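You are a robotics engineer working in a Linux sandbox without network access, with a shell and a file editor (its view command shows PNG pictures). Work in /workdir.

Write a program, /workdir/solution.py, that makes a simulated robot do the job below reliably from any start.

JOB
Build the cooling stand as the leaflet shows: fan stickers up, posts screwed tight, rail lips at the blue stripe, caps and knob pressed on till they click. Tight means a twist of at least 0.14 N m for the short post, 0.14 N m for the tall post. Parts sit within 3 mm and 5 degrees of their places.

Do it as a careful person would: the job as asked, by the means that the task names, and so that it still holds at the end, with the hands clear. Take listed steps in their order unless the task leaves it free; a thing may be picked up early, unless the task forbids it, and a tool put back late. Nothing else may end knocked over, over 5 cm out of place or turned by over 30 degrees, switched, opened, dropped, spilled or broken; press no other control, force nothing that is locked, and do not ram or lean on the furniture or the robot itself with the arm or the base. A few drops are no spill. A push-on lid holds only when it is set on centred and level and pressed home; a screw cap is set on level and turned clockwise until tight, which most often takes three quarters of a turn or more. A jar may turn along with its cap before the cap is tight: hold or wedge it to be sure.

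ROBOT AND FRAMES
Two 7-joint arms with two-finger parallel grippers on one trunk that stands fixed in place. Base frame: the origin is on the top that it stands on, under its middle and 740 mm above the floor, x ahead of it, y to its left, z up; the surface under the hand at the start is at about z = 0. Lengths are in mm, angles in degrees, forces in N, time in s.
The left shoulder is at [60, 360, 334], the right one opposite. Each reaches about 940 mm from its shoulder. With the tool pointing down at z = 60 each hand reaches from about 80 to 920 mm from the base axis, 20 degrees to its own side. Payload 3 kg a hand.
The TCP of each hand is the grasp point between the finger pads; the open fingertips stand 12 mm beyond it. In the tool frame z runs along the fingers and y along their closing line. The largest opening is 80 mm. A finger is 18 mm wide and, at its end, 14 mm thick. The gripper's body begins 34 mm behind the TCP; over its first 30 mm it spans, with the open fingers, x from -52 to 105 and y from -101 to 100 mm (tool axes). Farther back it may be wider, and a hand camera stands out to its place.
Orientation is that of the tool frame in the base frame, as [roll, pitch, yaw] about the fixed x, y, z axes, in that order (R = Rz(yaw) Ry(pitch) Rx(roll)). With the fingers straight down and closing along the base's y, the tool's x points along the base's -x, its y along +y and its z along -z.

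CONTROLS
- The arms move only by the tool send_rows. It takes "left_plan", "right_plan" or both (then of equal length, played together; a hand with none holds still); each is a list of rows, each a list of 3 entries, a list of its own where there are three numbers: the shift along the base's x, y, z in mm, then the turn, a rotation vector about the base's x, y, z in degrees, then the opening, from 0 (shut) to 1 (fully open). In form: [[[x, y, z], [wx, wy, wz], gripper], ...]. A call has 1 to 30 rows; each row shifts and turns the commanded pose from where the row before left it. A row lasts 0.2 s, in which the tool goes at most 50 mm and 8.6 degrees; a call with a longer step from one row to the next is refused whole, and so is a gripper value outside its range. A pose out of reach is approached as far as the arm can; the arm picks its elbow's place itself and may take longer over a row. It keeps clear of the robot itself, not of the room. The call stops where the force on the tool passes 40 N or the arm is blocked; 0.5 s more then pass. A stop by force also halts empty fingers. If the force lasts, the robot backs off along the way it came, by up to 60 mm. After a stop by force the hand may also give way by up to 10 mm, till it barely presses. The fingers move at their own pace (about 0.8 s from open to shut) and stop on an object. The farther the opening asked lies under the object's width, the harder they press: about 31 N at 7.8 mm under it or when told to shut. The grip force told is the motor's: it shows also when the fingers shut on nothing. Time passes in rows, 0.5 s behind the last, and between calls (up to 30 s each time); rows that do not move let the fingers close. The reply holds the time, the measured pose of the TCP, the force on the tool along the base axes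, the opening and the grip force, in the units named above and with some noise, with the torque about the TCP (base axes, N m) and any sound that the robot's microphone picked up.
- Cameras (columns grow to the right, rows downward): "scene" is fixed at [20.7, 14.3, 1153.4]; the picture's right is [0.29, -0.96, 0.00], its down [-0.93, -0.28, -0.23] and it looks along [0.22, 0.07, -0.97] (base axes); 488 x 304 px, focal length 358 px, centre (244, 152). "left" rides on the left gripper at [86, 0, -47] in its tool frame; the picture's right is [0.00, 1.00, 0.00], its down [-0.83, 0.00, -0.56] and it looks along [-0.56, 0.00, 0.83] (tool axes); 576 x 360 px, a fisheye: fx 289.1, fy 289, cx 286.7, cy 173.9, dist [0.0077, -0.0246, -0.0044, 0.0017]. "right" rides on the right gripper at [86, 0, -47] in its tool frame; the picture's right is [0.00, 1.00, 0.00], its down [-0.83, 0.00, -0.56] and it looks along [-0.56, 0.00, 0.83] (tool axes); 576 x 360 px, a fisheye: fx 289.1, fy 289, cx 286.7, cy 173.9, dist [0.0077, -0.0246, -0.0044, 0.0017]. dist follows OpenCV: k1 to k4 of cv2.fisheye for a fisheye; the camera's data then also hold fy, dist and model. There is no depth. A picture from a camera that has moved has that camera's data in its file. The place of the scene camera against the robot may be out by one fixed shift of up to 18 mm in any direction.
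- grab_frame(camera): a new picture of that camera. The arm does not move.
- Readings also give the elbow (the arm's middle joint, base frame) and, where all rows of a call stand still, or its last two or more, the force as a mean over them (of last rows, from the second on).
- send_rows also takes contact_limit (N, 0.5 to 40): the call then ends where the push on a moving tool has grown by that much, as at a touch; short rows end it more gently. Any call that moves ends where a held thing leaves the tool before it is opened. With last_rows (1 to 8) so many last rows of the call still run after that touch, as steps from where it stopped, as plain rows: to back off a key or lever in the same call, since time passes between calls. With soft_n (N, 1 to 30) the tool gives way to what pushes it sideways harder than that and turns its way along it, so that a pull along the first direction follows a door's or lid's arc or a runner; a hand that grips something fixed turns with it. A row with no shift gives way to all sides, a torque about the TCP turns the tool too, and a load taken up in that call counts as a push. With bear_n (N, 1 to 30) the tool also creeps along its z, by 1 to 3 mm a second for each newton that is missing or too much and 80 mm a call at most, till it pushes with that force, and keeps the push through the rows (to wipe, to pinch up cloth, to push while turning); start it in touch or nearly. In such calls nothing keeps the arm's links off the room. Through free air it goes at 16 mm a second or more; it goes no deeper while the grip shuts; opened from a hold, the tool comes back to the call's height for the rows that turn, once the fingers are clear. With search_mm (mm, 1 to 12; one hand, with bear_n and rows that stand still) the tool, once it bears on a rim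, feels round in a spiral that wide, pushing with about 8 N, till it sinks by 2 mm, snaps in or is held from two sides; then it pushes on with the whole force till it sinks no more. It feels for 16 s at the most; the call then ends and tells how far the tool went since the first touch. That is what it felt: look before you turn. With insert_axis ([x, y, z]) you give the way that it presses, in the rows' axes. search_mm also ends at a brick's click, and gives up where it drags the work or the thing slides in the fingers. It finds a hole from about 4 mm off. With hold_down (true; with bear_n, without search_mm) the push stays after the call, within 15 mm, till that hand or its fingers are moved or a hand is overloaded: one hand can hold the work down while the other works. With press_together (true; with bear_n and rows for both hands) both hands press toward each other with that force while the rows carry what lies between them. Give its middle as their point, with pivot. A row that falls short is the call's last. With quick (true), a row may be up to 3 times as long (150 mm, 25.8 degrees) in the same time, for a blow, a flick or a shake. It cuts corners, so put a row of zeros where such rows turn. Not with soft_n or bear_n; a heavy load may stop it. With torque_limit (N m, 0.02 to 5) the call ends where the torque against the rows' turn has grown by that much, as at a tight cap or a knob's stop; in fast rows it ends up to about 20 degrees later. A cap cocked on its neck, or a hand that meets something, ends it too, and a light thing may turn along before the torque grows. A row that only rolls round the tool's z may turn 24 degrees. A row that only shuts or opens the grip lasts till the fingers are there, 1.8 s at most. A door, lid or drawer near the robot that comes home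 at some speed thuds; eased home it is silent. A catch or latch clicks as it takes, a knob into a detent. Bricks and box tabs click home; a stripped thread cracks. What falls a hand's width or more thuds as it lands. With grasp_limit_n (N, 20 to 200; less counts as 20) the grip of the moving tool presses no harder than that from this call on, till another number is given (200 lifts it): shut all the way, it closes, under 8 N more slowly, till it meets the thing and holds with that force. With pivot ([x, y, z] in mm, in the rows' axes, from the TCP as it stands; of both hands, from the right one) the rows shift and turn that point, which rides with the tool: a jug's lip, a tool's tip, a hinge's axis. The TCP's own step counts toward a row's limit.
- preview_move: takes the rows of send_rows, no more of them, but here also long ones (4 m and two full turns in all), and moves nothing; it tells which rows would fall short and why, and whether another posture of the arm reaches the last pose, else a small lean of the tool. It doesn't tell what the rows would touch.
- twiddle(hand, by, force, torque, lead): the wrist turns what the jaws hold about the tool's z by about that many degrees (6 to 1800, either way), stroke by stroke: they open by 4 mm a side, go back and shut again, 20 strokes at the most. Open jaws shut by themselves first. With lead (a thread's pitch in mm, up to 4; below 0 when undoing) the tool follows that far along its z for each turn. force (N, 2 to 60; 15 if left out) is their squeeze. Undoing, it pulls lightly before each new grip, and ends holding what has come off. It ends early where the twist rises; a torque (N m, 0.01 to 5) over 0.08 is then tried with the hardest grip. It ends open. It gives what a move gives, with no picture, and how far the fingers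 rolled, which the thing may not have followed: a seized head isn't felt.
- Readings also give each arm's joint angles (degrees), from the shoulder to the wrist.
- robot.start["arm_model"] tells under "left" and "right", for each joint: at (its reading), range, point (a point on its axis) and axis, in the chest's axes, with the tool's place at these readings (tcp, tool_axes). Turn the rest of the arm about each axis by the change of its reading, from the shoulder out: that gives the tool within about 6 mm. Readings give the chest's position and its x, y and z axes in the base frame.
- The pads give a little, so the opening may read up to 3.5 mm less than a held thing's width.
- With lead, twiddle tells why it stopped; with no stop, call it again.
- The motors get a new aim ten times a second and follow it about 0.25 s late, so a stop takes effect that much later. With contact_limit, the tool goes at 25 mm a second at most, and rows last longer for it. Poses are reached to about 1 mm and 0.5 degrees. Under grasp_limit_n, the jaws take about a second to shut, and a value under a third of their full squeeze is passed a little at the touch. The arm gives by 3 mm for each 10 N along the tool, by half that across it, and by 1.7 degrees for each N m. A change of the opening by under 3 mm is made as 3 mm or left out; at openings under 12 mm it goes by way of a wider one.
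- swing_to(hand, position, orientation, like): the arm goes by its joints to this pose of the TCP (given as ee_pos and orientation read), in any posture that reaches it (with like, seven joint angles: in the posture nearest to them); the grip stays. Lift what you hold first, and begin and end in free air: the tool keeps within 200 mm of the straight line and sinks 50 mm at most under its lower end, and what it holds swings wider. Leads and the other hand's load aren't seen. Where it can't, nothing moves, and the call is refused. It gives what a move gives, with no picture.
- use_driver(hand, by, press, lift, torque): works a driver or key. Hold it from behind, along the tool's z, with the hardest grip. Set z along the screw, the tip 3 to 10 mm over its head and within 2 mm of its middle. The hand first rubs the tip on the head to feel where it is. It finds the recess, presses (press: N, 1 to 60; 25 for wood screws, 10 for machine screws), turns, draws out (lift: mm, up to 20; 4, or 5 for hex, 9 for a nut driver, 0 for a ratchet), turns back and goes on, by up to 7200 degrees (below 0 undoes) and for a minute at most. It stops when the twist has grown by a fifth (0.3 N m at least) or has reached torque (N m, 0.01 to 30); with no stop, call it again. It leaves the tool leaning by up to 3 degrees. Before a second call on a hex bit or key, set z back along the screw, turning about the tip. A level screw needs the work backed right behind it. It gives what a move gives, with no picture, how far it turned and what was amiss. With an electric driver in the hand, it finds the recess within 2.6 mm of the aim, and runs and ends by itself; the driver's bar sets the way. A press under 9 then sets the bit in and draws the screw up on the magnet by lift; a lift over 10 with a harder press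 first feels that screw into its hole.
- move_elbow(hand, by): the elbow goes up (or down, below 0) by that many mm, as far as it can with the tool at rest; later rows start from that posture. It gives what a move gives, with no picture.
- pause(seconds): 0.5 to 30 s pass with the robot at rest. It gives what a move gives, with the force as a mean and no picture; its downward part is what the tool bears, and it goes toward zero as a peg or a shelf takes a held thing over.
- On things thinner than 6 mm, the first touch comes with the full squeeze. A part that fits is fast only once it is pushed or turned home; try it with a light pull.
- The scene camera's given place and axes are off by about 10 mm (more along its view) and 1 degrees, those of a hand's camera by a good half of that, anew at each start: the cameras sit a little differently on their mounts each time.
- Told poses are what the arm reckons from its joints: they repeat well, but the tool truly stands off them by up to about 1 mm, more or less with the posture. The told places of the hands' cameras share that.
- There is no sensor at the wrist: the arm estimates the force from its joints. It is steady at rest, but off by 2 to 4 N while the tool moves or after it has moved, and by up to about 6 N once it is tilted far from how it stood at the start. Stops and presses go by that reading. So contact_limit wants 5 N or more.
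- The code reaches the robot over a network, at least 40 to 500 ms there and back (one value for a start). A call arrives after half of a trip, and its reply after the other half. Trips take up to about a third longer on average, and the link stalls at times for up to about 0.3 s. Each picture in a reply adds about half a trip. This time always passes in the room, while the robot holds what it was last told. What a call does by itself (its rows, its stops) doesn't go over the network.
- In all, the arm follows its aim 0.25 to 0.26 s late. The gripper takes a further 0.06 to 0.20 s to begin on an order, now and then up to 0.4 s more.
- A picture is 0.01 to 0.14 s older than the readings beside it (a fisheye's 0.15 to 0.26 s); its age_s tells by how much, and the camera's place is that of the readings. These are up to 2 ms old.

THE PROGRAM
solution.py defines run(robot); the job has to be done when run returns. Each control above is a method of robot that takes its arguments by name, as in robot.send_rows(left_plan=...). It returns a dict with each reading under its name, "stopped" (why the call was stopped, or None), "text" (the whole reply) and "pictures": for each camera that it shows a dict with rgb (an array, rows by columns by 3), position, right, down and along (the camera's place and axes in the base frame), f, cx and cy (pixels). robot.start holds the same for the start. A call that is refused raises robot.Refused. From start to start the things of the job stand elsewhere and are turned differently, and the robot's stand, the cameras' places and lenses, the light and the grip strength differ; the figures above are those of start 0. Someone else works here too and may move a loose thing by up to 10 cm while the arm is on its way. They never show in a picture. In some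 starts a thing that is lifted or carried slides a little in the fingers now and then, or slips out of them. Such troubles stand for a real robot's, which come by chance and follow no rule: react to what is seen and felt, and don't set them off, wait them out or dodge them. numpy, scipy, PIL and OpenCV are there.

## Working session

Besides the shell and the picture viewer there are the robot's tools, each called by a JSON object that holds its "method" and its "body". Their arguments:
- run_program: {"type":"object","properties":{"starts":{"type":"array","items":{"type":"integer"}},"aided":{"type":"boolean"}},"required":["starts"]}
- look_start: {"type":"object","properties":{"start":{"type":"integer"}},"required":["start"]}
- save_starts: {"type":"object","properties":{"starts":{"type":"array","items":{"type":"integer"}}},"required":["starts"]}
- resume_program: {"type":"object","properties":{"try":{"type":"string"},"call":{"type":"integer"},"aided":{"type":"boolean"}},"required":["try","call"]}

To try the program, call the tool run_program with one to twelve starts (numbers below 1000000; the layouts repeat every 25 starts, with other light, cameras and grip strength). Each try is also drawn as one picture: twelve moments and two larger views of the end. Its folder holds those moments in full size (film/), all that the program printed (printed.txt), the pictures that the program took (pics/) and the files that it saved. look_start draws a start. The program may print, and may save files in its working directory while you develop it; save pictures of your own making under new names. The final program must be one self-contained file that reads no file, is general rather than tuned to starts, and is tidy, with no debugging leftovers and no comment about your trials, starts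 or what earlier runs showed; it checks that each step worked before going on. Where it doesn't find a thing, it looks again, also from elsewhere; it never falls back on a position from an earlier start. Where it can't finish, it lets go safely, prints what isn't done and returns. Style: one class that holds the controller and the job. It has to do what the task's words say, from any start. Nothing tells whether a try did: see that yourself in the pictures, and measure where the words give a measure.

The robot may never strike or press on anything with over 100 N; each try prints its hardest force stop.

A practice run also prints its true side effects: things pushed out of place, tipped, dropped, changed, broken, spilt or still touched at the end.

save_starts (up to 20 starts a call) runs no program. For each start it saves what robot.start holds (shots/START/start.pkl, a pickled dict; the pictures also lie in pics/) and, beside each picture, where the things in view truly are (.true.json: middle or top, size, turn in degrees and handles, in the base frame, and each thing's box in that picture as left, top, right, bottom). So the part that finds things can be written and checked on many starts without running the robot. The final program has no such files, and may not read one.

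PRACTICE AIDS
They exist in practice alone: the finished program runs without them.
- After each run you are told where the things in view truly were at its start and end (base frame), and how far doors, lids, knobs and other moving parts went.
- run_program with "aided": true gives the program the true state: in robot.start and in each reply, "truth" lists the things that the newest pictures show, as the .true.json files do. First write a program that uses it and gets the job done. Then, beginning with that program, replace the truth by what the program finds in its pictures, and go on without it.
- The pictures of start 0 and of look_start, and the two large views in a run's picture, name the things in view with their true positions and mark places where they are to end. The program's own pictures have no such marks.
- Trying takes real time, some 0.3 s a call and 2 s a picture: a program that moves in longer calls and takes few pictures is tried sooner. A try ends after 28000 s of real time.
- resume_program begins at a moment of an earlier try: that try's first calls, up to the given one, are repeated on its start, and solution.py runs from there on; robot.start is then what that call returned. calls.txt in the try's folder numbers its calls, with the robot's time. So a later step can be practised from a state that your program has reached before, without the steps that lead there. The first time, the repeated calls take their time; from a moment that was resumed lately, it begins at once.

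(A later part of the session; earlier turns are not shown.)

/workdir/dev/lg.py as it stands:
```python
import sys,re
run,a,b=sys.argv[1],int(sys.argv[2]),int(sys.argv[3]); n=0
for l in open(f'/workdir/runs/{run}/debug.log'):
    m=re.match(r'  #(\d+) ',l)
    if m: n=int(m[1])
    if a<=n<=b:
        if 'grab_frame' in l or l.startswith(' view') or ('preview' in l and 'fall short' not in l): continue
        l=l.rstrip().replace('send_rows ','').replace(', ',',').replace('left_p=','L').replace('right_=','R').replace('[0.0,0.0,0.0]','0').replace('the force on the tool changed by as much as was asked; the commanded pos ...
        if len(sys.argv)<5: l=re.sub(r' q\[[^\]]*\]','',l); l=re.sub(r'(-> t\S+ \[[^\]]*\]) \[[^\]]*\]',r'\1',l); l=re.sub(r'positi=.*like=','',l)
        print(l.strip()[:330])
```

```bash
cd /workdir && python dev/lg.py 033_start47 672 712 | cut -c1-200; python dev/lg.py 033_start47 755 800 | grep -v "swing_to\|R(1,0,0\|L(1,0,0" | cut -c1-200
```

```text
#672 L(1,0,0,0.44) -> t1158.7 [207.2,274.4,788.1] F[1.6,-2.2,0.2] T03 w34.6 g0.1
#673 swing_to hand=right [32,-14,5,117,-4,65,-60] -> t1161.2 [487.1,-48.9,469.6] F[1.6,-0.2,-0.4] T0.01 w34.9 g0.1
#674 swing_to hand=right [16,-34,3,118,-2,77,-30] -> t1162.8 [452.5,-231.8,595] F[0.5,0,0.1] T05 w34.9 g0.1
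#675 swing_to hand=right [8,-45,1,119,-1,84,-15] -> t1164.0 [399.1,-305.9,638.8] F[0.6,-0.2,-1] T0.02 w34.9 g0.0
#676 swing_to hand=right [0,-55,0,120,0,90,0] -> t1165.4 [328.7,-360.2,669.3] F[0.2,-0.8,-0.5] T0.01 w34.9 g0.1
#677 swing_to hand=left [44,-7,2,93,-3,88,-92] -> t1168.4 [435.7,-20,570.4] F[0.8,-2,1.3] T0.08 w34.6 g0.1
#678 swing_to hand=left [59,52,4,75,-6,85,-183] -> t1171.4 [359,-184.1,77.4] F[1.6,0.9,-0.8] T0.25 w34.6 g0.1
#680 L(1,0,0,0.44) -> t1172.5 [359.1,-184.1,77.5] F[1.2,0.9,-0.9] T0.23 w34.6 g0.0
fit close_in short post v78 x[ 0.5 -0.4  0.   0.   0.  -0. ] d[0.1 0.2 0. ] share 0.66 n140 fill 0.98
#682 L(2,[0.6,-0.4,0],[0.1,0,-0.1],0.44) -> t1173.9 [359.7,-184.5,77.3] F[1.8,0.7,-1.2] T0.26 w34.6 g0.1
#683 L(16,[0,0,-56.7],[0.1,0,-0.1],0.44) contac=10 -> t1177.8 [359.3,-184.5,20.4] F[2.3,-0.7,-0.6] T0.33 w34.6 g0.0
#684 L(3,[0.4,0,-2.8],[0,0,0.4],0.44) contac=10 -> t1179.1 [360.3,-184.4,17.5] F[2.4,0,-0.4] T0.36 w34.6 g0.1
#685 L(1,0,0,0.0) -> t1180.2 [360.2,-184.5,17.5] F[2.4,-0.1,-0.5] T0.35 w24.1 g28.4
#686 L(5,[0,0,59.9],0,0.0) -> t1181.8 [360.2,-184.5,77.5] F[2.4,-0.5,-2.1] T0.0 w24.1 g27.8
#687 swing_to hand=left [61,52,-6,75,27,108,20] -> t1187.8 [290.1,-149.8,118.6] F[1.2,3.1,-1.3] T0.43 w24.1 g27.6
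#688 swing_to hand=left [59,56,-3,74,25,105,20] -> t1188.7 [290.2,-150.1,83.4] F[1.5,0.1,-0.1] T0.31 w24.1 g27.9
#690 L(1,0,0,0.0) -> t1189.8 [290.1,-150.1,83.5] F[1.6,-0.2,-0.3] T0.29 w24.1 g27.9
fit find_in_hand short post v79 x[ 0.1 -0.1  0.6 -0.   1.  -0. ] d[0.7 0.1 0.6] share 0.69 n87 fill 0.93
fit find_in_hand short post v79 x[ 4.1 -0.1 -2.1 -0.   0.5 -0. ] d[0.7 0.1 0.6] share 0.69 n87 fill 0.94
fit find_in_hand short post v79 x[ 8.1 -0.1 -4.8 -0.  -0.1 -0. ] d[0.7 0.2 0.6] share 0.69 n87 fill 0.95
#692 L(2,[0.3,-0.1,0],[-0.6,-1.3,0.4],0.0) -> t1191.2 [290,-149.9,83.6] F[0.9,0.2,-1.6] T0.31 w24.1 g28.0
#693 L(15,[0.4,-0.3,-53.1],[-0.2,-0.3,-0.1],0.0) contac=10 -> t1195.0 [290.5,-150.6,34.2] F[0.4,1.7,-0.2] T0.34 w24.1 g28.5 stopped in row 15 (left hand): CONTACT
#694 L(2,[-0.1,0.4,-3.7],[0.2,0.2,-0.1],0.0) contac=10 -> t1196.2 [290.5,-150.6,34.2] F[0.7,1.8,0] T0.31 w24.1 g27.6 stopped in row 2 (left hand): CONTACT
TROUBLE #694 v79 something is in the way of setting the short post down
#695 L(5,[0,0,49.2],0,0.0) -> t1197.9 [290.3,-150.9,83.1] F[1.7,1.3,-1.6] T0.21 w24.1 g28.2
ONWARD #695 set_down short post at [ 359. -182.   13.] l3 (-32,58) [ 356. -186.    0.]
#696 swing_to hand=left [28,38,25,115,80,41,37] -> t1200.5 [358.9,-182,84] F[-0.1,-0.2,2.8] T0.04 w24.1 g28.1
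#698 L(1,0,0,0.0) -> t1201.5 [358.9,-182,83.9] F[-0.3,-0.5,2.1] T0.02 w24.1 g27.5
fit find_in_hand short post v80 x[ 0.4 -0.   0.2 -0.   1.1 -0. ] d[0.7 0.1 0.6] share 0.68 n88 fill 0.91
fit find_in_hand short post v80 x[ 4.8 -0.  -1.9 -0.   2.7 -0. ] d[0.6 0.1 0.5] share 0.71 n89 fill 0.90
fit find_in_hand short post v80 x[ 8.9 -0.1 -4.5 -0.   2.8 -0. ] d[0.5 0.1 0.5] share 0.76 n89 fill 0.89
#700 L(2,[0.3,1.1,0],[3.9,-1.9,0],0.0) -> t1203.0 [359.2,-180.7,83.8] F[-0.5,-1.1,2.2] T07 w24.1 g28.1
#701 L(15,[0,-0.2,-52.9],[-0.3,-0.1,0.1],0.0) contac=10 -> t1206.8 [359.6,-181.5,34.6] F[-1,1.3,2.8] T0.2 w24.1 g27.6 stopped in row 15 (left hand): CONTACT
#702 L(2,[-0.4,0.6,-3.7],[0.3,-0.1,0],0.0) contac=10 -> t1208.1 [359.5,-182,34.6] F[-1.8,1.3,2.8] T0.24 w24.1 g27.8 stopped in row 2 (left hand): CONTACT
TROUBLE #702 v80 something is in the way of setting the short post down
#703 L(5,[0,0,49.4],0,0.0) -> t1209.8 [359.7,-181.8,83.8] F[-1.6,0,1.5] T0.0 w24.1 g27.6
ONWARD #703 set_down short post at [ 359. -182.   13.] l4 (-32,58) [ 382. -116.    0.]
#704 swing_to hand=left [28,32,27,118,74,38,45] -> t1211.1 [359.6,-181.7,118.9] F[0,1.4,1.1] T0.03 w24.1 g28.1
#705 swing_to hand=left [55,37,6,105,21,63,3] -> t1213.6 [284.5,-155.1,71.2] F[1.1,0.1,-0.3] T0.04 w24.1 g27.6
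#706 swing_to hand=left [83,42,-16,92,-32,89,-40] -> t1215.8 [379.7,-120.1,153.9] F[2.5,-1.9,-2.6] T0.38 w24.1 g28.1
#707 swing_to hand=left [79,49,-12,90,-33,85,-36] -> t1216.9 [380.1,-120.5,83.9] F[3,1,-2.7] T0.21 w24.1 g28.0
#709 L(1,0,0,0.0) -> t1217.9 [380.1,-120.3,84] F[2.7,0.9,-2.4] T0.21 w24.1 g28.2
fit find_in_hand short post v81 x[ 0.2  0.  -0.2 -0.  -0.5  0. ] d[0.6 0.1 0.5] share 0.70 n87 fill 0.89
fit find_in_hand short post v81 x[ 4.3  0.  -2.8 -0.  -0.3 -0. ] d[0.6 0.1 0.5] share 0.69 n88 fill 0.89
fit find_in_hand short post v81 x[ 8.3  0.  -5.5 -0.  -1.  -0. ] d[0.5 0.1 0.5] share 0.69 n88 fill 0.89
#711 L(2,[-0.6,-0.8,0],[-3.2,1.9,0],0.0) -> t1219.4 [380.1,-120.8,84] F[3.2,-1.9,-2.4] T0.27 w24.1 g27.6
#712 L(15,[-0.6,-0.3,-53.4],[-0.1,0,0.2],0.0) contac=10 -> t1223.2 [379.4,-120.9,34.5] F[1.8,-0.4,-1] T0.14 w24.1 g28.1 stopped in row 15 (left hand): CONTACT
#755 L(5,[0,0,49],0,0.0) -> t1284.1 [202,-181.4,83.5] F[0.2,0.1,-0.9] T0.1 w24.1 g27.8
ONWARD #755 set_down short post at [ 359. -182.   13.] l6 (-32,58) [ 260. -245.    0.]
fit find_in_hand short post v86 x[ 0.2 -0.  -0.   0.1  0.1  0.1] d[0.3 0.1 0.2] share 0.80 n142 fill 0.91
#761 L(2,[-0.2,2.9,0],[7.1,0.1,0.4],0.0) -> t1291.6 [260.3,-237.2,83.5] F[2.4,-0.4,3.4] T-0.19 w24.1 g27.9
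#762 L(15,[-0.5,-0.4,-53],[0.1,0.4,0],0.0) contac=10 -> t1295.3 [260.3,-237.6,34.6] F[0.6,1.8,10.2] T05 w24.1 g28.0
TROUBLE #762 v86 something is in the way of setting the short post down
#763 L(5,[0,0,48.7],0,0.0) -> t1296.9 [260,-236.9,79.5] F[0.8,1.1,1.5] T0.02 w24.1 g27.7
#764 L(22,[0,0,-61.3],0,0.0) contac=10 -> t1301.2 [260.1,-237.3,34.5] F[1.1,0.5,1.5] T06 w24.1 g27.5 stopped in row 18 (left hand): CONTACT
#765 L(7,[-0.1,0.4,-16.3],0,0.0) contac=10 -> t1302.5 [259.9,-237.1,34.5] F[0.2,1,1.9] T0.01 w24.1 g27.4 stopped in row 3 (left hand): CONTACT
#767 L(5,[0.2,0,45.1],0,0.44) -> t1305.3 [260.4,-236.9,79.8] F[0.4,-0.6,1.9] T-0.15 w35.3 g0.0
SEEK 5 #786 v87-91 12s short post [ 260. -244.   31.] (40,270) (2.7,[270,-278,12]) [('short post',[269,-277,13],[-1,0.01,0])]
MOVE #786 set_down short post at [ 269. -277.   13.] r10 (50,-40) [ 377. -325.    0.]
fit close_in short post v92 x[0.1 0.1 0.  0.  0.  0.4] d[0.1 0.1 0. ] share 0.91 n132 fill 1.00
#797 R(2,[0.1,0.2,0],[0,-0.1,0.5],0.44) -> t1358.7 [268.2,-270.2,77.7] F[-1.9,-0.9,2.3] T0.1 w34.9 g0.1
#798 R(16,[0.2,0.2,-56.4],[0,-0.1,0],0.44) contac=10 -> t1362.6 [268.5,-270.1,21.2] F[-0.8,-1,3.1] T0.1 w34.9 g0.0
#799 R(3,[-0.1,0.1,-2.9],[0,0.3,0.1],0.44) contac=10 -> t1363.9 [268.6,-270.1,18.5] F[-0.8,-0.1,2.7] T0.05 w34.9 g0.1
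```

```bash
cd /workdir && cat src/f_planning.py
```

```text
    # ------------------------------------------------------------------------------------------ choosing moves

    def stance(self, hand, part, pose, grip, lift=HOVER, shut=False):
        """The cost of coming straight down to a grip on the part at a pose, and the postures above it and at it."""
        tool, width = pose @ grip, 0 if shut else min(round(span(part.model, grip)) + 2 * FINGER_ROOM, 80)
        key = (hand, id(part), width, lift, (np.round(tool, 1) + 0).tobytes())
        if key not in self.stances:
            shape = np.vstack([HAND_BODY, finger_points(width)])
            points = np.array([carry(backed(tool, height), shape[:, :3]) for height in (0, 15, 35, lift)])
            gap = self.hand_gap(hand, points, shape[:, 3], parked(OTHER[hand], tool[:3, 3]), [part]).min()
            shunned = any(hand == other and max(map(norm, difference(bad, tool))) < 17 for other, bad in self.shunned)
            self.stances[key] = np.inf, None
            if gap > 0.3 and (points[0, :, 2] > np.minimum(shape[:, 3], 14)).all() and not shunned:
                cost, track = self.reach(hand, [backed(tool, lift), tool])
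                self.stances[key] = cost + (max(8 - gap, 0) / 3) ** 2, track
        return self.stances[key]

    def takes(self, part, pose, tilts, changes=((),)):
        """The ways to take hold of the part at a pose, easiest first; tilts are pairs for taking and setting down."""
        options = []
        for pair, change in itertools.product(tilts, changes):
            for grip, hand in itertools.product(grips(part.model, pose, *pair, *change), HANDS):
                cost, track = self.stance(hand, part, pose, grip)
                if cost < np.inf:
                    options.append(Record(part=part, hand=hand, grip=grip, tilts=pair, cost=cost, start=track[0]))
        return sorted(options, key=COST)

    def move_of(self, take, cost, track, action, **details):
        """A take that leads on to an action, which has a cost and some postures of its own."""
        cost += take.cost + (norm(track[0] - take.start) / 40 if cost < np.inf else 0)
        return Record(**{**vars(take), 'cost': cost, 'track': track, 'action': action, **details})

    def seat_stance(self, part, seat, hand, grip, end):
        """The stance for seating the part at an end pose. A post needs room for a stroke as well."""
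        cost, track = self.stance(hand, part, end, grip, seat.lift)
        if seat.screwed and cost < np.inf:
            room = [self.stance(hand, part, end @ frame(yaw=-angle), grip, seat.lift)[0] for angle in STROKE]
            cost += np.sum(np.cumsum(np.array(room) > 12) > 0) if room[1] < np.inf else np.inf
        return cost, track

    def seat_grip(self, part, seat):
        """The easiest grip on the part in its seat, with the least tilts of the hand that will do."""
        end = self.plate @ seat.pose
        for tilts in TILTS:
            options = [Record(cost=self.seat_stance(part, seat, hand, grip, end)[0], hand=hand, grip=grip, tilts=tilts)
                       for tilt in tilts for grip in grips(part.model, end, tilt, tilt) for hand in HANDS]
            options = [option for option in options if option.cost < 20]
            if options:
                return min(options, key=COST)
        self.shunned = []
        raise RuntimeError(f'no hand reaches the place of the {seat.kind}')

    def to_seat(self, takes, seat):
        """The easiest move that brings the part to the seat with one of the takes, or None."""
        best = Record(cost=np.inf)
        for take in takes:
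            for angle in take.part.model.turns if take.cost < best.cost else ():
                end = seat.pose @ frame(yaw=angle)
                stance = self.seat_stance(take.part, seat, take.hand, take.grip, self.plate @ end)
                best = min(best, self.move_of(take, *stance, self.seat_part, seat=seat, end=end), key=COST)
        return best if best.cost < np.inf else None

    def free_spots(self, part, toward):
        """Spots on the table for setting a part down: roomy, easy to reach and on the way toward a place."""
        here = middle(part.model, part.pose)[:2]
        grid = np.array([here] + list(itertools.product(range(170, 620, 30), range(-510, 511, 30))))
        points = np.c_[grid, np.full(len(grid), 10)]
        room = distance(self.things([part]) + self.fixtures(), points)
        cost = (norm(grid - here, axis=1) + norm(grid - toward[:2], axis=1) + 3 * np.maximum(110 - room, 0)
                + 4 * np.maximum(230 - distance(BASE_COLUMNS, points), 0))
        spots = []
        for i in np.argsort(cost):
            if room[i] > 35 and all(norm(grid[i] - spot) > 70 for spot in spots + self.taken_spots):
                spots.append(grid[i])
        return spots[:14]

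    def to_table(self, part, takes, toward, helps=None):
        """The easiest move with one of the takes that sets the part down in a pose that helps, or None."""
        takes = list({(take.hand, take.tilts): take for take in takes[::-1]}.values())
        around = self.things([part]) + self.room()
        for spot in self.free_spots(part, toward) if takes else ():
            moves = []
            for take, yaw in itertools.product(takes, range(0, 360, 30)):
                rest = resting(part.model, tool_frame((*spot, 0), yaw, take.tilts[1]) @ inv(take.grip))
                if distance(around, carry(rest, part.model.edges[::5, 0])).min() > 20:
                    stance = self.stance(take.hand, part, release_pose(rest, take.grip), take.grip)
                    moves.append(self.move_of(take, *stance, self.set_down, rest=rest))
            for move in sorted(moves, key=COST)[:12]:
                if move.cost < 40 and (helps is None or helps(settled(part.model, move.rest))):
                    return move
        return None

    def is_free(self, part, pose, shift):
        """Whether the part can slide over the table by a shift."""
        return distance(self.things([part]) + self.fixtures(), swept(part.model, pose, shift)[1:]).min() > 5

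    def pushes(self, part):
        """Straight and free ways over the table that bring the part to where it is easy to take, easiest first."""
        pushes = []
        for yaw, length in itertools.product(facings(part.model, part.pose), (60, 100, 140, 200)):
            shift = length * turn('z', yaw)[:, 0]
            free = self.is_free(part, part.pose, shift)
            takes = free and self.takes(part, nudged(part.pose, shift), pairs_of(EASY_TILTS))
            if takes:
                cost = min(take.cost + abs(take.tilts[0]) / 10 for take in takes) + length / 50
                pushes += [push_of(part, part.pose, yaw, length, lead, cost) for lead in (6, 26)]
        return sorted(pushes, key=lambda push: push.cost)

    def to_right(self, rail, pose):
        """The easiest move that tips a rail on the table over toward its underside, or None.

        Upside down, it is prised up by a rising push. On its side, it is taken by its top and rolled.
        """
        push = push_of(rail, pose, heading(-pose[:, 2]), 22, 5, 0)
        if middle(rail.model, pose)[2] > 15 or not self.is_free(rail, pose, push.shift):
            return None
        if pose[2, 2] < -0.5:
            push.shift[2] = 12
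            return self.to_shove([push], pose, UNDERHAND)
        rolled = altered(pose, (0, 0, 0, 0, 0, ROLL), tipping_edge(pose))
        return easiest([self.move_of(take, *self.stance(take.hand, rail, rolled, take.grip), self.roll)
                        for take in self.takes(rail, pose, [(0, 0)], [(0, offset, 15) for offset in (0, -0.3, 0.3)])])

    def to_shove(self, pushes, pose, attitudes=SHOVES):
        """The easiest move that makes one of the pushes with the shut fingertips, or None."""
        best = Record(cost=HARD)
        for push, (yaw, tilt), hand in itertools.product(pushes, attitudes, HANDS):
            extra, grip = push.cost + abs(tilt) / 10, inv(pose) @ push.behind @ fingertips(yaw, tilt)
            if extra + 2 < best.cost:
                cost = extra + max(self.stance(hand, push.part, nudged(pose, share * push.shift), grip, shut=True)[0]
                                   for share in (0, 0.5, 1))
                move = Record(part=push.part, hand=hand, grip=grip, cost=cost, track=(), action=self.shove, push=push)
                best = min(best, move, key=COST)
        return easiest([best])

    def to_rake(self, pushes, rail):
        """The easiest move that makes one of the pushes with the lower end of a rail and puts it back, or None."""
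        best, takes = Record(cost=HARD), self.takes(rail, rail.pose, pairs_of(EASY_TILTS))
        for push, rake in itertools.product(pushes if takes else (), RAKES):
            if push.cost + 5 > best.cost:
                break
            pose = push.behind @ rake
            gap = min(self.fixed_gap(swept(rail.model, pose, shift), 0, [push.part, rail]).min()
                      for shift in (push.shift, (0, 0, HOVER)))
            extra = push.cost + (max(12 - gap, 0) / 3) ** 2
            for take in takes if gap > 2.5 and extra + 5 < best.cost else ():
                stances = [self.stance(take.hand, rail, nudged(pose, share * push.shift), take.grip)
                           for share in (0, 0.5, 1)]
                move = self.move_of(take, extra + max(cost for cost, _ in stances), stances[0][1], self.rake,
                                    rest=rail.pose, push=Record(**vars(push), pose=pose))
                best = min(best, move, key=COST)
        return easiest([best])

    def moves(self, seat):
        """Moves that bring a part nearer to the seat, best first: straight there, turned over, or to a better spot."""
        def direct(part, pose):
            return stands(part.model, pose) and self.to_seat(self.takes(part, pose, pairs_of(tilts)), seat)

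        def turned_over(part, pose, helps=None):
            if 'rail' in part.kind:
                return self.to_right(part, pose)
            return self.to_table(part, self.takes(part, pose, FLIPS), there, helps)

        def ready(part):
            return lambda pose: direct(part, pose) if upright(pose) else turned_over(part, pose)

        there, level = (self.plate @ seat.pose)[:3, 3], list(map(pairs_of, TILTS))
        loose = [part for part in self.parts if not part.seated]
        parts = sorted((part for part in loose if part.kind == seat.kind),
                       key=lambda part: (not stands(part.model, part.pose), norm(part.pose[:3, 3] - there)))
        parts = [part for part in parts if self.lies_on_plate(part)] or parts
        tilts = self.seat_grip(parts[0], seat).tilts
        for part in parts:
            yield direct(part, part.pose)
        for part in parts:
            for helps in () if stands(part.model, part.pose) else (ready(part), None):
                yield turned_over(part, part.pose, helps)
            for pairs in level:
                yield self.to_table(part, self.takes(part, part.pose, pairs), there, ready(part))
        for part, pairs in itertools.product(parts, level):
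            yield self.to_table(part, self.takes(part, part.pose, pairs), there,
                                lambda pose: norm((pose - part.pose)[:3, 3]) > 100)
        for part in parts:
            lanes = [heading(self.plate[:, 0])] if self.lies_on_plate(part) else []
            for changes, pairs in itertools.product(odd_grips(part.model, part.pose, lanes), level[:3]):
                yield self.to_table(part, self.takes(part, part.pose, pairs, changes), there,
                                    lambda pose: self.takes(part, pose, level[0]))
        for part in parts:
            pushes = self.pushes(part)
            yield self.to_shove(pushes, part.pose)
            for rail in loose:
                yield 'rail' in rail.kind and upright(rail.pose) and rail is not part and self.to_rake(pushes, rail)
        for part in parts:
            near = [other for other in loose if other is not part and apart(part, other.model, other.pose) < 150]
            near.sort(key=lambda other: (not self.frees(part, other), apart(part, other.model, other.pose)))
            for other, pairs in itertools.product(near, level):
                yield self.to_table(other, self.takes(other, other.pose, pairs), other.pose[:3, 3],
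                                    lambda pose: apart(part, other.model, pose) > 160)

    def lies_on_plate(self, part):
        return distance(placed([box(300, 190, 20, 200)], self.plate), carry(part.pose, part.model.body)).min() < 0

    def frees(self, part, other):
        """Whether the part could be taken if another one were not there."""
        parts, self.parts, self.stances = self.parts, [kept for kept in self.parts if kept is not other], {}
        free = any(self.takes(part, part.pose, pairs_of(tilts)) for tilts in TILTS)
        self.parts, self.stances = parts, {}
        return free

    def next_move(self, seat):
        self.stances = {}
        move = next(filter(None, self.moves(seat)), None)
        if move is None:
            self.shunned, self.taken_spots = [], []
            part = next(part for part in self.parts if part.kind == seat.kind and not part.seated)
            self.lose(part, 'cannot be taken')
        return move

    def onward(self, hand, seat):
        """Another move for the part in a hand, when the last one has failed, or None."""
        self.stances, part = {}, self.held[hand]
        part.failures += 1
        take = Record(**{**vars(part.move), 'cost': 0, 'start': self.joints(hand)})
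        move = seat and take.action == self.seat_part and part.failures < 3 and self.to_seat([take], seat)
        for after in take.tilts[::-1] if part.failures < 8 else ():
            take.tilts = take.tilts[0], after
            move = move or self.to_table(part, [take], self.pose(hand)[:3, 3])
        return move or None
```

```bash
cd /workdir && cat dev/dump.py; grep -n "SURVEY\|SEEK" runs/033_start47/debug.log | cut -c1-200; python dev/dump.py 2 full+ 033_start47:78,79
```

```text
import sys,time; sys.path.insert(0,'/workdir/dev')
import numpy as np, pickle, cv2
from sol import *
from viz import grid
np.set_printoptions(suppress=True,precision=1,linewidth=190)
def load(run):
    import glob
    D=pickle.load(open(f'/workdir/runs/{run}/dump.pkl','rb'))
    if D['views'] is None: D['views']=[v for f in sorted(glob.glob(f'/workdir/runs/{run}/views*.pkl')) for v in pickle.load(open(f,'rb'))]
    return D
def view(D,i,full=True):
    v=Record(**D['views'][i]); v.rgb=cv2.imdecode(v.rgb,1).astype(np.float32)
    v.tint=D['tint'][v.hand]
    if full: v.colours,v.gradients=colour_maps(v.rgb,D['tint'][v.hand]),gradients(v.rgb)
    return v
def overlay(v,items=(),scale=1,crop=None,gamma=.7,text=None):
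    im=(255*(np.clip(v.rgb[:,:,::-1],0,255)/255)**gamma).astype(np.uint8)
    im=cv2.resize(im,None,fx=scale,fy=scale,interpolation=cv2.INTER_CUBIC)
    for m,P,bl in items:
        e=seen_edges(v,v.camera,m,P,bl)
        for p in project(v,carry(inv(v.camera)@P,e[:,0])): cv2.circle(im,tuple(np.round(((p+.5)*scale-.5)*4).astype(int)),2,(0,255,255),-1,shift=2)
    if crop: im=im[int(crop[1]*scale):int(crop[3]*scale),int(crop[0]*scale):int(crop[2]*scale)]
    im=im[::-1,::-1].copy(); cv2.putText(im,text or f'v{v.n}',(4,im.shape[0]-6),0,.5,(0,255,255),1); return im
def around(v,point,size,scale,items=(),text=None):
    c=project(v,carry(inv(v.camera),np.array(point,float))); x=int(np.clip(c[0]-size/2,0,576-size)); y=int(np.clip(c[1]-size/2,0,360-size))
    return overlay(v,items,scale,(x,y,x+size,y+size),text=text)
if __name__=='__main__':
    # dump.py cols mode run:i,j run:k   mode: full | hand, + for overlays
    ims=[]; mode=sys.argv[2]
    for a in sys.argv[3:]:
        run,ids=a.split(':'); D=load(run)
        for i in map(int,ids.split(',')):
            v=view(D,i,False); it=[(MODELS[f[2]],f[7],f[6]) for f in D['fits'] if f[1]==[i]] if '+' in mode else []
            ims.append(overlay(v,it,1.5,(150,130,430,360)) if 'hand' in mode else overlay(v,it,.75 if 'small' in mode else 1))
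    cv2.imwrite('/workdir/m.png',grid(ims,int(sys.argv[1])))
82:SURVEY #63 plate [294.  94.] -95.6 19 parts, leaflet True
212:SEEK 1 #164 v26-30 13s fan [440.  90.   8.] (40, 270) (3.2, [439.0, 90.0, 8.0]) [('fan', [439, 90, 8], 'up')]
542:SEEK 2 #419 v54-57 12s cap [ 179. -306.    7.] [270] (2.6, [230.0, -390.0, 6.0]) []
571:SEEK 3 #443 v58-61 12s cap [ 230. -391.    6.] [40] (2.6, [231.0, -391.0, 6.0]) [('cap', [230, -391, 6], 'up')]
724:SEEK 4 #569 v68-72 12s short post [198. -86.  21.] (40, 270) (2.7, [197.0, -85.0, 20.0]) [('short post', [196, -85, 21], 'up')]
1020:SEEK 5 #786 v87-91 12s short post [ 260. -244.   31.] (40, 270) (2.7, [270.0, -278.0, 12.0]) [('short post', [269, -277, 13], [-1.0, 0.01, 0.0])]
1076:SEEK 6 #831 v94-98 12s short post [ 377. -325.   21.] (40, 270) (2.6, [378.0, -325.0, 21.0]) [('short post', [378, -325, 21], 'up')]
1271:SEEK 7 #985 v106-110 13s tall post [ 334. -258.   33.] (40, 270) (2.9, [336.0, -258.0, 32.0]) [('tall post', [336, -258, 33], 'up')]
1460:SEEK 8 #1132 v118-122 11s tall post [ 348. -274.   33.] (40, 270) (2.5, [348.0, -274.0, 33.0]) [('tall post', [348, -274, 33], 'up')]
```

View /workdir/m.png

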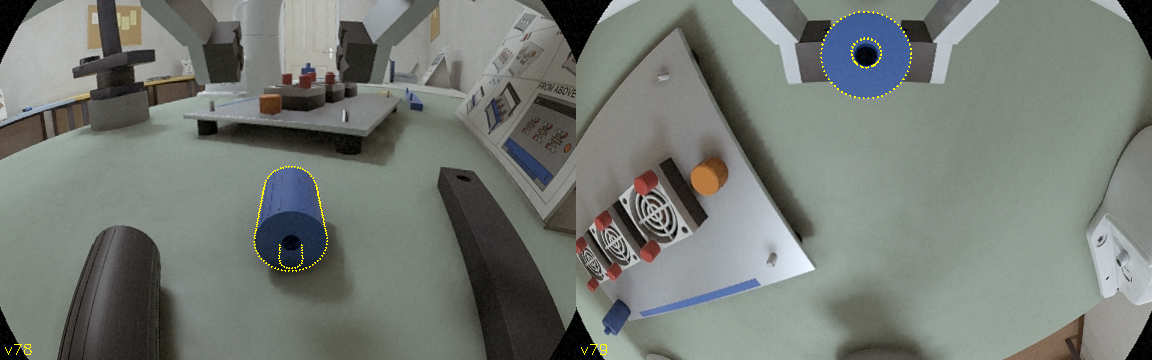

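```bash
cd /workdir && cat src/c_pictures.py
```

```text
# ---------------------------------------------------------------------------------------------------- pictures

SURVEY = {'left': ((220, 540), (450, 500), (450, 150), (220, 100)),
          'right': ((450, -80), (450, -430), (220, -430), (220, -80))}
SURVEY_SHIFTS = ((0, 0), (-60, 60), (40, -70), (-60, -70), (40, 60))
LEAST_EDGES = -515, 515                             # the table reaches at least this far to each side
TABLE_FRONT, TABLE_BACK = -80, 755
MAP_CORNER, MAP_SIZE, MAP_STEP = np.array([TABLE_FRONT, -900.0]), (420, 900), 2.0
COLOURS = ('green', 'grey', 'black', 'red', 'orange', 'blue')


def viewpoint(target, yaw, tilt, away):
    """The tool pose from which the hand's camera looks at a target from some way off."""
    pose = tool_frame(target, yaw, tilt)
    return pose @ frame(-np.array([86, 0, -47]) - away * np.array([-0.56, 0, 0.83]))


def project(view, local):
    """Pixels of points that are given in the fisheye camera's own frame."""
    radius = np.hypot(local[..., 0], local[..., 1]) + 1e-9
    angle = np.arctan2(radius, local[..., 2])
    bent = angle * np.polyval([*view.dist[::-1], 1], angle * angle) / radius
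    return local[..., :2] * bent[..., None] * view.focal + view.centre


def in_picture(view, pixels, border=4):
    size = np.array(view.rgb.shape[1::-1])
    return ((pixels > border) & (pixels < size - border)).all(-1) & (norm(pixels - view.centre, axis=-1) < 290 - border)


def in_sight(view, points, blockers=()):
    """The pixels of points in the base frame, and which of them the camera sees."""
    pixels = project(view, carry(inv(view.camera), points))
    seen = in_picture(view, pixels)
    seen[seen] = ~hidden(view.blockers + list(blockers), view.camera[:3, 3], points[seen], 1.0)
    return pixels, seen


def sample(image, pixels, how=cv2.INTER_LINEAR):
    spots = pixels.reshape(len(pixels), -1, 2).astype(np.float32)
    return cv2.remap(image, spots, None, how).reshape(pixels.shape[:-1] + image.shape[2:])


def blurred(image, width):
    return cv2.GaussianBlur(image, (0, 0), width)


def ramp(values, zero, one):
    return np.clip((values - zero) / (one - zero), 0, 1)


def tints(rgb, blur):
    """Greenness, warmth and lightness of each pixel. Shade changes only the last, sunlight hardly the first."""
    red, green, blue = np.moveaxis(np.log(blurred(rgb, blur) + 6), -1, 0)
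    return np.dstack([green - (red + blue) / 2, red - blue, (red + green + blue) / 3])


def table_tint(view):
    """The tints of the table in a picture that shows mostly table."""
    pixels, seen = in_sight(view, np.array(list(itertools.product(range(0, 700, 12), range(-540, 560, 12), [0.0]))))
    values = sample(tints(view.rgb, 2), pixels[seen])
    return np.median(values[values[:, 0] > np.percentile(values[:, 0], 45)], axis=0)


def colour_maps(rgb, table):
    """How much each pixel belongs to each of the COLOURS, judged against the table."""
    greenness, warmth, light = np.moveaxis(tints(rgb, 0.9) - table.astype(np.float32), -1, 0)
    plain = ramp(warmth, -0.55, -0.3) * ramp(warmth, 0.75, 0.45)
    green = plain * ramp(greenness, -0.065, -0.03)
    weight = (blurred(green, 1.5) > 0.8) + np.float32(1e-3)
    shade = light - blurred(light * weight, 15) / blurred(weight, 15)
    neutral, dark = plain * ramp(greenness, -0.32, -0.22), ramp(shade, -0.25, -0.55)
    black = neutral * np.maximum(dark * (1 - green), ramp(shade, -0.7, -1.0))
    return dict(green=np.maximum(green - black, 0), grey=neutral * (1 - green) * (1 - dark), black=black,
                red=ramp(greenness, -0.2, -0.34) * ramp(warmth, 0.15, 0.4), blue=ramp(warmth, -0.3, -0.65),
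                orange=ramp(greenness, -0.28, -0.16) * ramp(warmth, 0.7, 1.0))


def top_view(views, height):
    """The colours of a level plane on the map's grid, drawn from the views that look down on it most steeply."""
    grid = np.full(MAP_SIZE + (3,), float(height))
    grid[..., :2] = MAP_CORNER + MAP_STEP * np.moveaxis(np.indices(MAP_SIZE), 0, -1)
    total, colours = np.full(MAP_SIZE, 1e-6, np.float32), dict.fromkeys(COLOURS, 0)
    for view in views:
        coarse = grid[1::3, 1::3].reshape(-1, 3)
        ray = view.camera[:3, 3] - coarse
        weight = in_sight(view, coarse)[1] * ramp(ray[:, 2] / norm(ray, axis=1), 0.4, 1) ** 4 * 400 / norm(ray, axis=1)
        weight = cv2.erode(weight.reshape(MAP_SIZE[0] // 3, -1).astype(np.float32), None)
        weight, pixels = cv2.resize(weight, MAP_SIZE[::-1]), project(view, carry(inv(view.camera), grid))
        total += weight
        colours = {name: colours[name] + weight * sample(view.colours[name], pixels) for name in COLOURS}
    return {name: colours[name] / (total + 1e-3) for name in COLOURS}


def cover(solids, grown=0, corner=MAP_CORNER, size=MAP_SIZE):
    """A map of the ground that the solids cover."""
    mask = np.ones(size, np.uint8)
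    for solid in solids:
        cells = (corners(solid)[:, :2] - corner) / MAP_STEP
        cv2.fillConvexPoly(mask, cv2.convexHull(np.int32(16 * cells[:, ::-1])), 0, shift=4)
    return (cv2.distanceTransform(mask, cv2.DIST_L2, 3) * MAP_STEP <= grown).astype(np.float32)


def stencil(solids, pose, grown=0):
    """The same as a small map round the origin."""
    half = int(max(np.abs(corners(solid)[:, :2]).max() for solid in placed(solids, pose)) / MAP_STEP) + 14
    return cover(placed(solids, pose), grown, -half * MAP_STEP, (2 * half + 1,) * 2)


def mean_under(colour, mask):
    return cv2.filter2D(colour, -1, mask / mask.sum(), borderType=cv2.BORDER_CONSTANT)


def best_places(poses, match, count, apart):
    """The best few places for any of the poses, as (score, pose). match(pose) rates every cell of the map."""
    scores = np.array([match(pose) for pose in poses])
    best, places = scores.max(0), []
    for _ in range(count):
        cell = np.unravel_index(best.argmax(), MAP_SIZE)
        pose = nudged(poses[scores[(..., *cell)].argmax()], (*MAP_CORNER + MAP_STEP * np.array(cell), 0))
        places.append((float(best[cell]), pose))
        cv2.circle(best, (int(cell[1]), int(cell[0])), int(apart / MAP_STEP), -1, -1)
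    return places


def seen_edges(view, camera, model, pose, blockers):
    """The model's edge samples that the camera sees as outline or marks."""
    edges, eye = model.edges, carry(inv(pose), camera[:3, 3])
    facing = np.einsum('nkj,nj->nk', edges[:, 2:], eye - edges[:, 0]) > 0
    shown = facing[:, 0] != facing[:, 1]
    for i, solid in enumerate(model.solids):
        others = shown & (model.owner != i)
        shown[others] = ~hidden([solid], eye, edges[others, 0], 0.3)
    edges = edges[shown]
    edges = edges[in_picture(view, project(view, carry(inv(camera) @ pose, edges[:, 0])))]
    return edges[~hidden(view.blockers + list(blockers), camera[:3, 3], carry(pose, edges[:, 0]), 1.0)]


def edge_pixels(view, relative, edges):
    """Where the edge samples lie in the picture, and which way they run there."""
    pixels = project(view, carry(relative, edges[:, 0]))
    along = project(view, carry(relative, edges[:, 0] + 0.1 * edges[:, 1])) - pixels
    return pixels, along / (norm(along, axis=1, keepdims=True) + 1e-9)


def find_edges(view, relative, edges, reach):
    """Looks across each edge sample for a step in the picture. Gives its pixel, the way across, and if it was found."""
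    pixels, along = edge_pixels(view, relative, edges)
    across = along[:, ::-1] * [1, -1]
    steps = np.arange(-reach - 1.5, reach + 1.6, 0.5)
    spots = (pixels[:, None, None] + steps[:, None, None] * across[:, None, None]
             + np.array([-1.5, -0.5, 0.5, 1.5])[:, None] * along[:, None, None])
    strip = sample(view.rgb, spots, cv2.INTER_CUBIC).mean(2)
    slope, steps = norm(strip[:, 3:] - strip[:, :-3], axis=2), steps[:-3] + 0.75
    peaks = (slope[:, 1:-1] >= slope[:, :-2]) & (slope[:, 1:-1] >= slope[:, 2:])
    best = (slope[:, 1:-1] * peaks * np.exp(-0.5 * (steps[1:-1] / reach) ** 2)).argmax(1)
    rows = np.arange(len(edges))
    before, top, after = (slope[rows, best + k] for k in range(3))
    offset = steps[best + 1] + np.clip(0.25 * (before - after) / (before - 2 * top + after - 1e-9), -0.5, 0.5)
    return pixels + offset[:, None] * across, across, peaks[rows, best] & (top > 7)


def gradients(rgb):
    """The products xx, xy and yy of the picture's gradient, summed over its channels."""
    dx, dy = (cv2.Sobel(blurred(rgb, 0.7), -1, *order) / 8 for order in ((1, 0), (0, 1)))
    return np.dstack([(dx * dx).sum(2), (dx * dy).sum(2), (dy * dy).sum(2)])


def sharpness(products, along):
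    """From 0 to 1, how clear a step the gradient's products show across edges that run along given ways."""
    (xx, xy, yy), (u, v) = np.moveaxis(products, -1, 0), np.moveaxis(along, -1, 0)
    across, lengthwise = xx * v * v - 2 * xy * u * v + yy * u * u, xx * u * u + 2 * xy * u * v + yy * v * v
    strength = np.maximum(np.sqrt(np.abs(across)) - 0.7 * np.sqrt(np.abs(lengthwise)), 0)
    return strength / (strength + 3)


def vote(views, model, scene, spread, blockers):
    """Rough numbers for fit_edges, by trial: those that lay the model's edges on the sharpest steps."""
    x, chance = np.zeros(len(spread)), np.random.default_rng(0)
    for width in (1, 0.35, 0.12):
        moves = np.vstack([0 * x, chance.normal(0, width, (1500, len(x)))])
        votes = [np.zeros((1, len(moves)))]
        for view in views:
            camera, pose = scene(x, view)
            edges = seen_edges(view, camera, model, pose, blockers)
            edges = edges[::1 + len(edges) // 200]
            if not len(edges):
                continue
            pixels, along = edge_pixels(view, inv(camera) @ pose, edges)
            slopes = np.stack([100 * (project(view, carry(np.linalg.solve(*scene(x + step / 100, view)), edges[:, 0]))
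                                      - pixels) for step in np.diag(spread)], axis=1)
            blur = np.clip(0.15 * width * np.sqrt((slopes ** 2).sum((1, 2)).mean()), 0.3, 4)
            products = sample(blurred(view.gradients, blur), pixels[:, None] + moves @ slopes)
            votes.append(sharpness(products, along[:, None]))
        away = ((x / np.maximum(spread, 1e-9) + moves) ** 2).sum(1)
        x = x + moves[(np.vstack(votes).mean(0) - 0.003 * away).argmax()] * spread
    return x


def fit_edges(views, model, scene, spread, blockers=(), reaches=None):
    """Finds the numbers x for which the model's edges fall on those of the pictures.

    scene(x, view) gives the poses of the camera and of the model, and spread how far each number may be from zero.
    The fit starts from a vote, or else from zero with the given reaches in pixels.
    The result holds x, how unsure each number is, the share of the edges in view that matched, and their count.
    """
    def misses(values):
        return np.concatenate([((project(view, carry(np.linalg.solve(*scene(values, view)), points)) - pixels)
                                * across).sum(1) for view, points, pixels, across in matches])

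    spread = np.asarray(spread, float)
    free = np.diag(spread)[spread > 0]
    x = 0 * spread if reaches else vote(views, model, scene, spread, blockers)
    for reach in reaches or (3, 2, 2):
        matches, count = [], 0
        for view in views:
            camera, pose = scene(x, view)
            edges = seen_edges(view, camera, model, pose, blockers)
            if len(edges):
                pixels, across, found = find_edges(view, inv(camera) @ pose, edges, reach)
                matches.append((view, edges[found, 0], pixels[found], across[found]))
                count += len(edges)
        if not count:
            return Record(x=0 * x, doubt=spread, share=0.0, count=0)
        miss = misses(x)
        slopes = np.stack([(misses(x + 0.01 * step) - miss) / 0.01 for step in free], axis=1)
        here, move, scale = x[spread > 0] / spread[spread > 0], np.zeros(len(free)), max(reach / 4, 0.4)
        for softness in (3, 2, 1.5, 1, 1, 1):
            weights = 1 / (1 + ((miss + slopes @ move) / (softness * scale)) ** 2) / (3 * scale) ** 2
            certainty = slopes.T @ (slopes * weights[:, None]) + np.eye(len(free))
            move = -np.linalg.solve(certainty, slopes.T @ (weights * miss) + here)
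        x = x + move @ free
    return Record(x=x, doubt=np.sqrt(np.diag(inv(certainty))) @ free, share=(np.abs(misses(x)) < 1).sum() / count,
                  count=count)


def filled(views, model, pose, blockers=()):
    """The share of the model's body in view that shows its colours."""
    values = []
    for view in views:
        pixels, seen = in_sight(view, carry(pose, model.body), blockers)
        if seen.any():
            values.append(sum(sample(view.colours[name], pixels[seen]) for name in model.colours))
    return float(np.minimum(np.concatenate(values), 1).mean()) if values else 0.0


def planar(model, pose, doubt):
    """The spread for a part that has only been shifted and turned on what it lies on."""
    spin = 0 if model.round and abs(pose[2, 2]) > 0.9 else np.degrees(doubt / max(model.size.max() / 2, 15))
    return doubt, doubt, 0, 0, 0, spin


def fit_pose(views, model, pose, spread, pivot=None, blockers=()):
    """Fits a model near a pose; the spread is along the pivot's axes, by default those of the base at its middle."""
    pivot = frame(middle(model, pose)) if pivot is None else pivot
    fit = fit_edges(views, model, lambda x, view: (view.camera, altered(pose, x, pivot)), spread, blockers)
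    fit.pose = altered(pose, fit.x, pivot)
    fit.filled = filled(views, model, fit.pose, blockers)
    fit.score = fit.share * fit.filled
    return fit
```

```bash
cd /workdir && cat src/c_recognise.py | sed -n 100,141p; sed -n 1,150p src/b_parts.py
```

```text
def recognise(views, model, known, low, high, chance):
    """Searches a stretch of the table for a part that may lie in any way. Gives the best pose and its rating."""
    count = 6000
    spots, angles = likely_spots(views, low, high, count, chance), chance.uniform(0, 1, (count, 3))
    turns = Rotation.from_euler('zxz', angles ** (1, 3, 1) * (6.3, 1.5, 6.3))
    turns = turns * CUBE_TURNS[chance.integers(24, size=count)]
    scores = np.concatenate([rate(views, model, known, spots[i], turns[i]) for i in np.arange(count).reshape(-1, 500)])
    steps = np.r_[np.maximum(model.size / 50, 1), 2 / np.maximum(np.roll(model.size, 1), np.roll(model.size, 2))]
    for count, blur, width, bonus in ((300, 0, 6, 0), (120, 2, 4, 0), (60, 1, 2.5, 0.25), (30, 0.3, 1.2, 0.25)):
        best, gradients = np.argsort(-scores)[:count], [blurred(view.gradients, blur) for view in views if blur]
        spots, turns = spots[best], turns[best]
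        scores = rate(views, model, known, spots, turns, gradients, bonus)
        for _ in range(60 if blur else 25):
            move = chance.normal(0, steps * chance.uniform(0, width, (count, 1))) * chance.integers(2, size=(count, 6))
            toss = CUBE_TURNS[chance.integers(24, size=count)].as_rotvec() * (chance.uniform(size=(count, 1)) < 0.15)
            shifted, turned = spots + turns.apply(move[:, :3]), turns * Rotation.from_rotvec(move[:, 3:])
            turned = turned * Rotation.from_rotvec(toss)
            tried = rate(views, model, known, shifted, turned, gradients, bonus)
            better, scores = (tried > scores)[:, None], np.maximum(tried, scores)
            spots = np.where(better, shifted, spots)
            turns = Rotation.from_quat(np.where(better, turned.as_quat(), turns.as_quat()))
    best = scores.argmax()
    pose = nudged(frame(spots[best]), (0, 0, 0), turns[best].as_rotvec(degrees=True))
    return pose @ frame(-middle(model, np.eye(4))), scores[best]


def right_way_up(views, model, pose):
    """The pose, or the pose turned over: a fan has its sticker on top, a cap or the knob its hole underneath."""
    votes = 0 if model.badge else pose[2, 2] - model.least_up
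    for view, side in itertools.product(views, (1, -1) if model.badge else ()):
        end = pose @ model.solids[0][0] @ frame((0, 0, side * model.size[2] / 2))
        inner, seen = in_sight(view, carry(end, circle(0.4 * model.badge, 0, 0, 0)[:, 0]))
        outer, _ = in_sight(view, carry(end, circle(2.1 * model.badge, 0, 0, 0)[:, 0]))
        if model.round:
            top = ramp(sample(view.rgb, inner)[:, 0].mean() / (sample(view.rgb, outer)[:, 0].mean() + 1), 0.6, 1)
        else:
            top = sample(view.colours['orange'], inner).mean()
        eye = carry(inv(end), view.camera[:3, 3])
        votes += side * seen.mean() * max(side * eye[2] / norm(eye) - 0.2, 0) * (top - 0.5)
    return pose if votes >= 0 else overturned(model, pose)


# ---------------------------------------------------------------------------------------------------- the parts

BEVEL = np.array([0.11, 0.11, 0.27])                # by this much the outline of a round part falls short of its size


def outline(solid):
    """Samples of a solid's edges: rows of point, direction and the normals of the two faces that meet there."""
    pose, half, is_round = solid
    if is_round:
        half = half - BEVEL
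        angle = np.radians(np.arange(0, 361, 6 if half[0] > 4 else 15))
        ring = half[0] * np.c_[np.cos(angle), np.sin(angle), 0 * angle]
    else:
        ring = np.array([(1, 1, 0), (-1, 1, 0), (-1, -1, 0), (1, -1, 0), (1, 1, 0)]) * half
    up = np.array([0, 0, 1.0])
    faces = np.cross(np.diff(ring, axis=0), up)
    rows = []
    for i, face in enumerate(faces):
        rows += [segment(ring[i] + side * half[2] * up, ring[i + 1] + side * half[2] * up, side * up, face)
                 for side in (-1, 1)]
        rows.append(segment(ring[i] - half[2] * up, ring[i] + half[2] * up, faces[i - 1], face, 1.5))
    rows = np.concatenate(rows) @ pose[:3, :3].T
    rows[:, 0] += pose[:3, 3]
    return rows


def segment(start, end, face=(0, 0, 1), other=(0, 0, 0), spacing=3.0):
    """Edge samples along a line. Without a second face it is a mark, seen wherever its face is."""
    start, way = np.array(start, float), np.subtract(end, start)
    count = int(np.ceil(norm(way) / spacing))
    return np.array([(start + way * (i + 0.5) / count, way / norm(way), face, other) for i in range(count)], float)


def path(points, face=(0, 0, 1)):
    return np.concatenate([segment(start, end, face) for start, end in zip(points, points[1:])])


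def circle(radius, x, y, z, up=1):
    """Edge samples round a hole or a mark in a face that looks up or down."""
    angle = np.linspace(0, 2 * np.pi, int(12 + 2 * radius), endpoint=False)
    return np.array([((x + radius * np.cos(a), y + radius * np.sin(a), z), (-np.sin(a), np.cos(a), 0), (0, 0, up),
                      (0, 0, 0)) for a in angle])


def inside(solid):
    """Points spread through a solid."""
    pose, half, _ = solid
    spots = np.array(list(itertools.product(*[np.linspace(-0.6, 0.6, int(np.clip(size / 3, 3, 7))) for size in half])))
    return carry(pose, spots * half)


def skin(solids, count=120):
    """Points spread evenly over the surface of some solids: rows of point and normal."""
    hull = np.vstack([corners(solid) for solid in solids])
    points = qmc.scale(qmc.Halton(3, seed=0).random(6000), hull.min(0) - 1, hull.max(0) + 1)
    points = points[np.abs(distance(solids, points)) < 0.4][:count]
    normals = [10 * (distance(solids, points + step) - distance(solids, points - step)) for step in np.eye(3) / 20]
    return np.stack([points, np.transpose(normals)], axis=1)


def model(colours, solids, marks=(), alike=360, hold=14, badge=0.0, least_up=-2.0, upended=(0, 0, -1)):
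    """A kind of part. It looks alike after a turn by `alike`; `hold` is the TCP's height in a grip from above.

    `badge` is the radius of a sticker or hole that tells its top from its underside. Without one, it counts as turned
    over once the upward share of its z is below `least_up`. `upended` points up when it rests upside down.
    """
    outlines, hulls = list(map(outline, solids)), list(map(corners, solids))
    edges = np.concatenate(outlines + list(marks))
    owner = np.repeat([*range(len(solids))] + [0] * len(marks), [len(rows) for rows in outlines + list(marks)])
    facing = edges[:, 2:] @ Rotation.random(50, 0).apply([0, 0, 1]).T > 0
    cores = np.array([solids[0][0][:3, 3]] + [carry(pose, (0, 0, -half[2] / 2)) for pose, half, _ in solids[1:]])
    return Record(colours=colours.split(), solids=solids, size=2 * solids[0][1], round=solids[0][2], cores=cores,
                  edges=edges, owner=owner, shown=(facing[:, 0] != facing[:, 1]).mean(), skin=skin(solids),
                  body=np.vstack([inside(solid) for solid in solids]), hulls=hulls, hull=np.vstack(hulls),
                  turns=np.arange(0, 360, alike), hold=hold, badge=badge, least_up=least_up, upended=np.array(upended))


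def holes(radius, spots, thickness):
    """Both rims of some holes through a flat part."""
    return [circle(radius, x, y, z, up) for z, up in ((thickness, 1), (0, -1)) for x, y in spots]


def post(colour, length):
    """A post has a peg on top and a threaded hole underneath."""
    return model(colour, [rod(25, 0, length), rod(7.5, length, length + 9)], [circle(3.15, 0, 0, 0, -1)],
                 alike=15, hold=length - 5, least_up=-0.7)


PLATE_TOP, PIN_TOP, STUD_TOP, SHAFT_TOP = 24, 54, 34, 37
FAN_X, STUD_X, STUD_Y = (-75, 0, 75), 128, 72
PINS = [(x + side * 20, side * 20) for x in FAN_X for side in (-1, 1)]
STUDS = [(x, y) for y in (-STUD_Y, STUD_Y) for x in (-STUD_X, STUD_X)]
STRIPE = [(-100, -93, 24), (100, -93, 24), (100, -85, 24), (-100, -85, 24), (-100, -93, 24)]
RIM = [(-149.6, -94.6, 23.8), (149.6, -94.6, 23.8), (149.6, 94.6, 23.8), (-149.6, 94.6, 23.8), (-149.6, -94.6, 23.8)]
FAN_HOLES, RAIL_HOLES = list(itertools.product((-20, 20), (-20, 20))), [(-STUD_X, 0), (STUD_X, 0)]
MODELS = {
    'plate': model('grey', [box(300, 190, 18, PLATE_TOP)],
                   [circle(22, x, 0, PLATE_TOP) for x in FAN_X] + [path(STRIPE), path(RIM)]),
    'fan': model('black orange', [box(50, 50, 0, 15)],
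                 [circle(9, 0, 0, 15), circle(23, 0, 0, 15)] + holes(2.5, FAN_HOLES, 15), alike=90, badge=9),
    'guard': model('grey', [box(50, 50, 0, 8)], [circle(22.5, 0, 0, 8)] + holes(2.5, FAN_HOLES, 8),
                   alike=90, least_up=0),
    'cap': model('red', [rod(12, 0, 13)], [circle(1.9, 0, 0, 0, -1)], alike=15, badge=1.9),
    'knob': model('orange', [rod(20, 0, 16)], [circle(3, 0, 0, 0, -1)], alike=15, badge=3),
    'short post': post('blue', 42),
    'tall post': post('black', 66),
    'lipped rail': model('blue', [box(290, 24, 0, 14), box(36, 4, 14, 28, -90, -10), box(36, 4, 14, 28, 90, -10)],
                         holes(4.75, RAIL_HOLES, 14), upended=(0, -0.574, -0.819)),
    'plain rail': model('black', [box(290, 24, 0, 14)], holes(4.75, RAIL_HOLES, 14), alike=180, least_up=0),
}
PLATE_PARTS = ([rod(4, PLATE_TOP, PIN_TOP, *spot) for spot in PINS] + [rod(6, PLATE_TOP, SHAFT_TOP, STUD_X, 0)]
               + [rod(6, PLATE_TOP, STUD_TOP, *spot) for spot in STUDS])
PLATE_MARKS = [box(204, 12, 23, 24.2, 0, -89)] + [rod(44, 23, 24.2, x) for x in FAN_X]
LEAFLET_BULK = [(frame(roll=60) @ frame((0, 153, -30)), np.array([215, 157, 35.0]), False),
                box(430, 125, 0, 220, 0, 160)]
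TIGHT = 0.14                                        # N m, the twist that a post has to bear
STEPS = 40                                          # the most steps that are spent on one seat


def seats():
    """The places on the plate in the leaflet's order, each with the height of what the part is threaded onto."""
    rows = ([('fan', (x, 0, 24), PIN_TOP) for x in FAN_X] + [('guard', (x, 0, 39), PIN_TOP) for x in FAN_X]
            + [('cap', (x, y, 47), PIN_TOP) for x, y in PINS] + [('knob', (STUD_X, 0, 25.5), SHAFT_TOP)]
            + [('short post' if y < 0 else 'tall post', (x, y, 24), STUD_TOP) for x, y in STUDS]
            + [('lipped rail', (0, -STUD_Y, 66), 75), ('plain rail', (0, STUD_Y, 90), 99)])
    return [Record(kind=kind, pose=frame(spot), depth=top - spot[2], lift=max(top, PIN_TOP) - spot[2] + 30,
                   proud=6.5 if 'post' in kind else 3.5 if kind in ('cap', 'knob') else 2.5,
                   screwed='post' in kind, pressed=kind in ('cap', 'knob'), part=None, done=False)
            for kind, spot, top in rows]


def resting_poses(kind):
    """For each way in which a part may lie, its poses at all headings, with its middle over the origin."""
    model = MODELS[kind]
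    step = 2 if model.size[0] > 100 else 15
    groups = [[frame(yaw=yaw) for yaw in range(0, min(360 // len(model.turns), 180), step)]]
    if 'post' in kind:
        groups.append([frame(yaw=yaw, pitch=90) for yaw in range(0, 360, step)])
    return [[nudged(pose, -middle(model, pose)) for pose in poses] for poses in groups]


def upright(pose):
    return pose[2, 2] > 0.9


def middle(model, pose):
    return (pose @ model.solids[0][0])[:3, 3]
```

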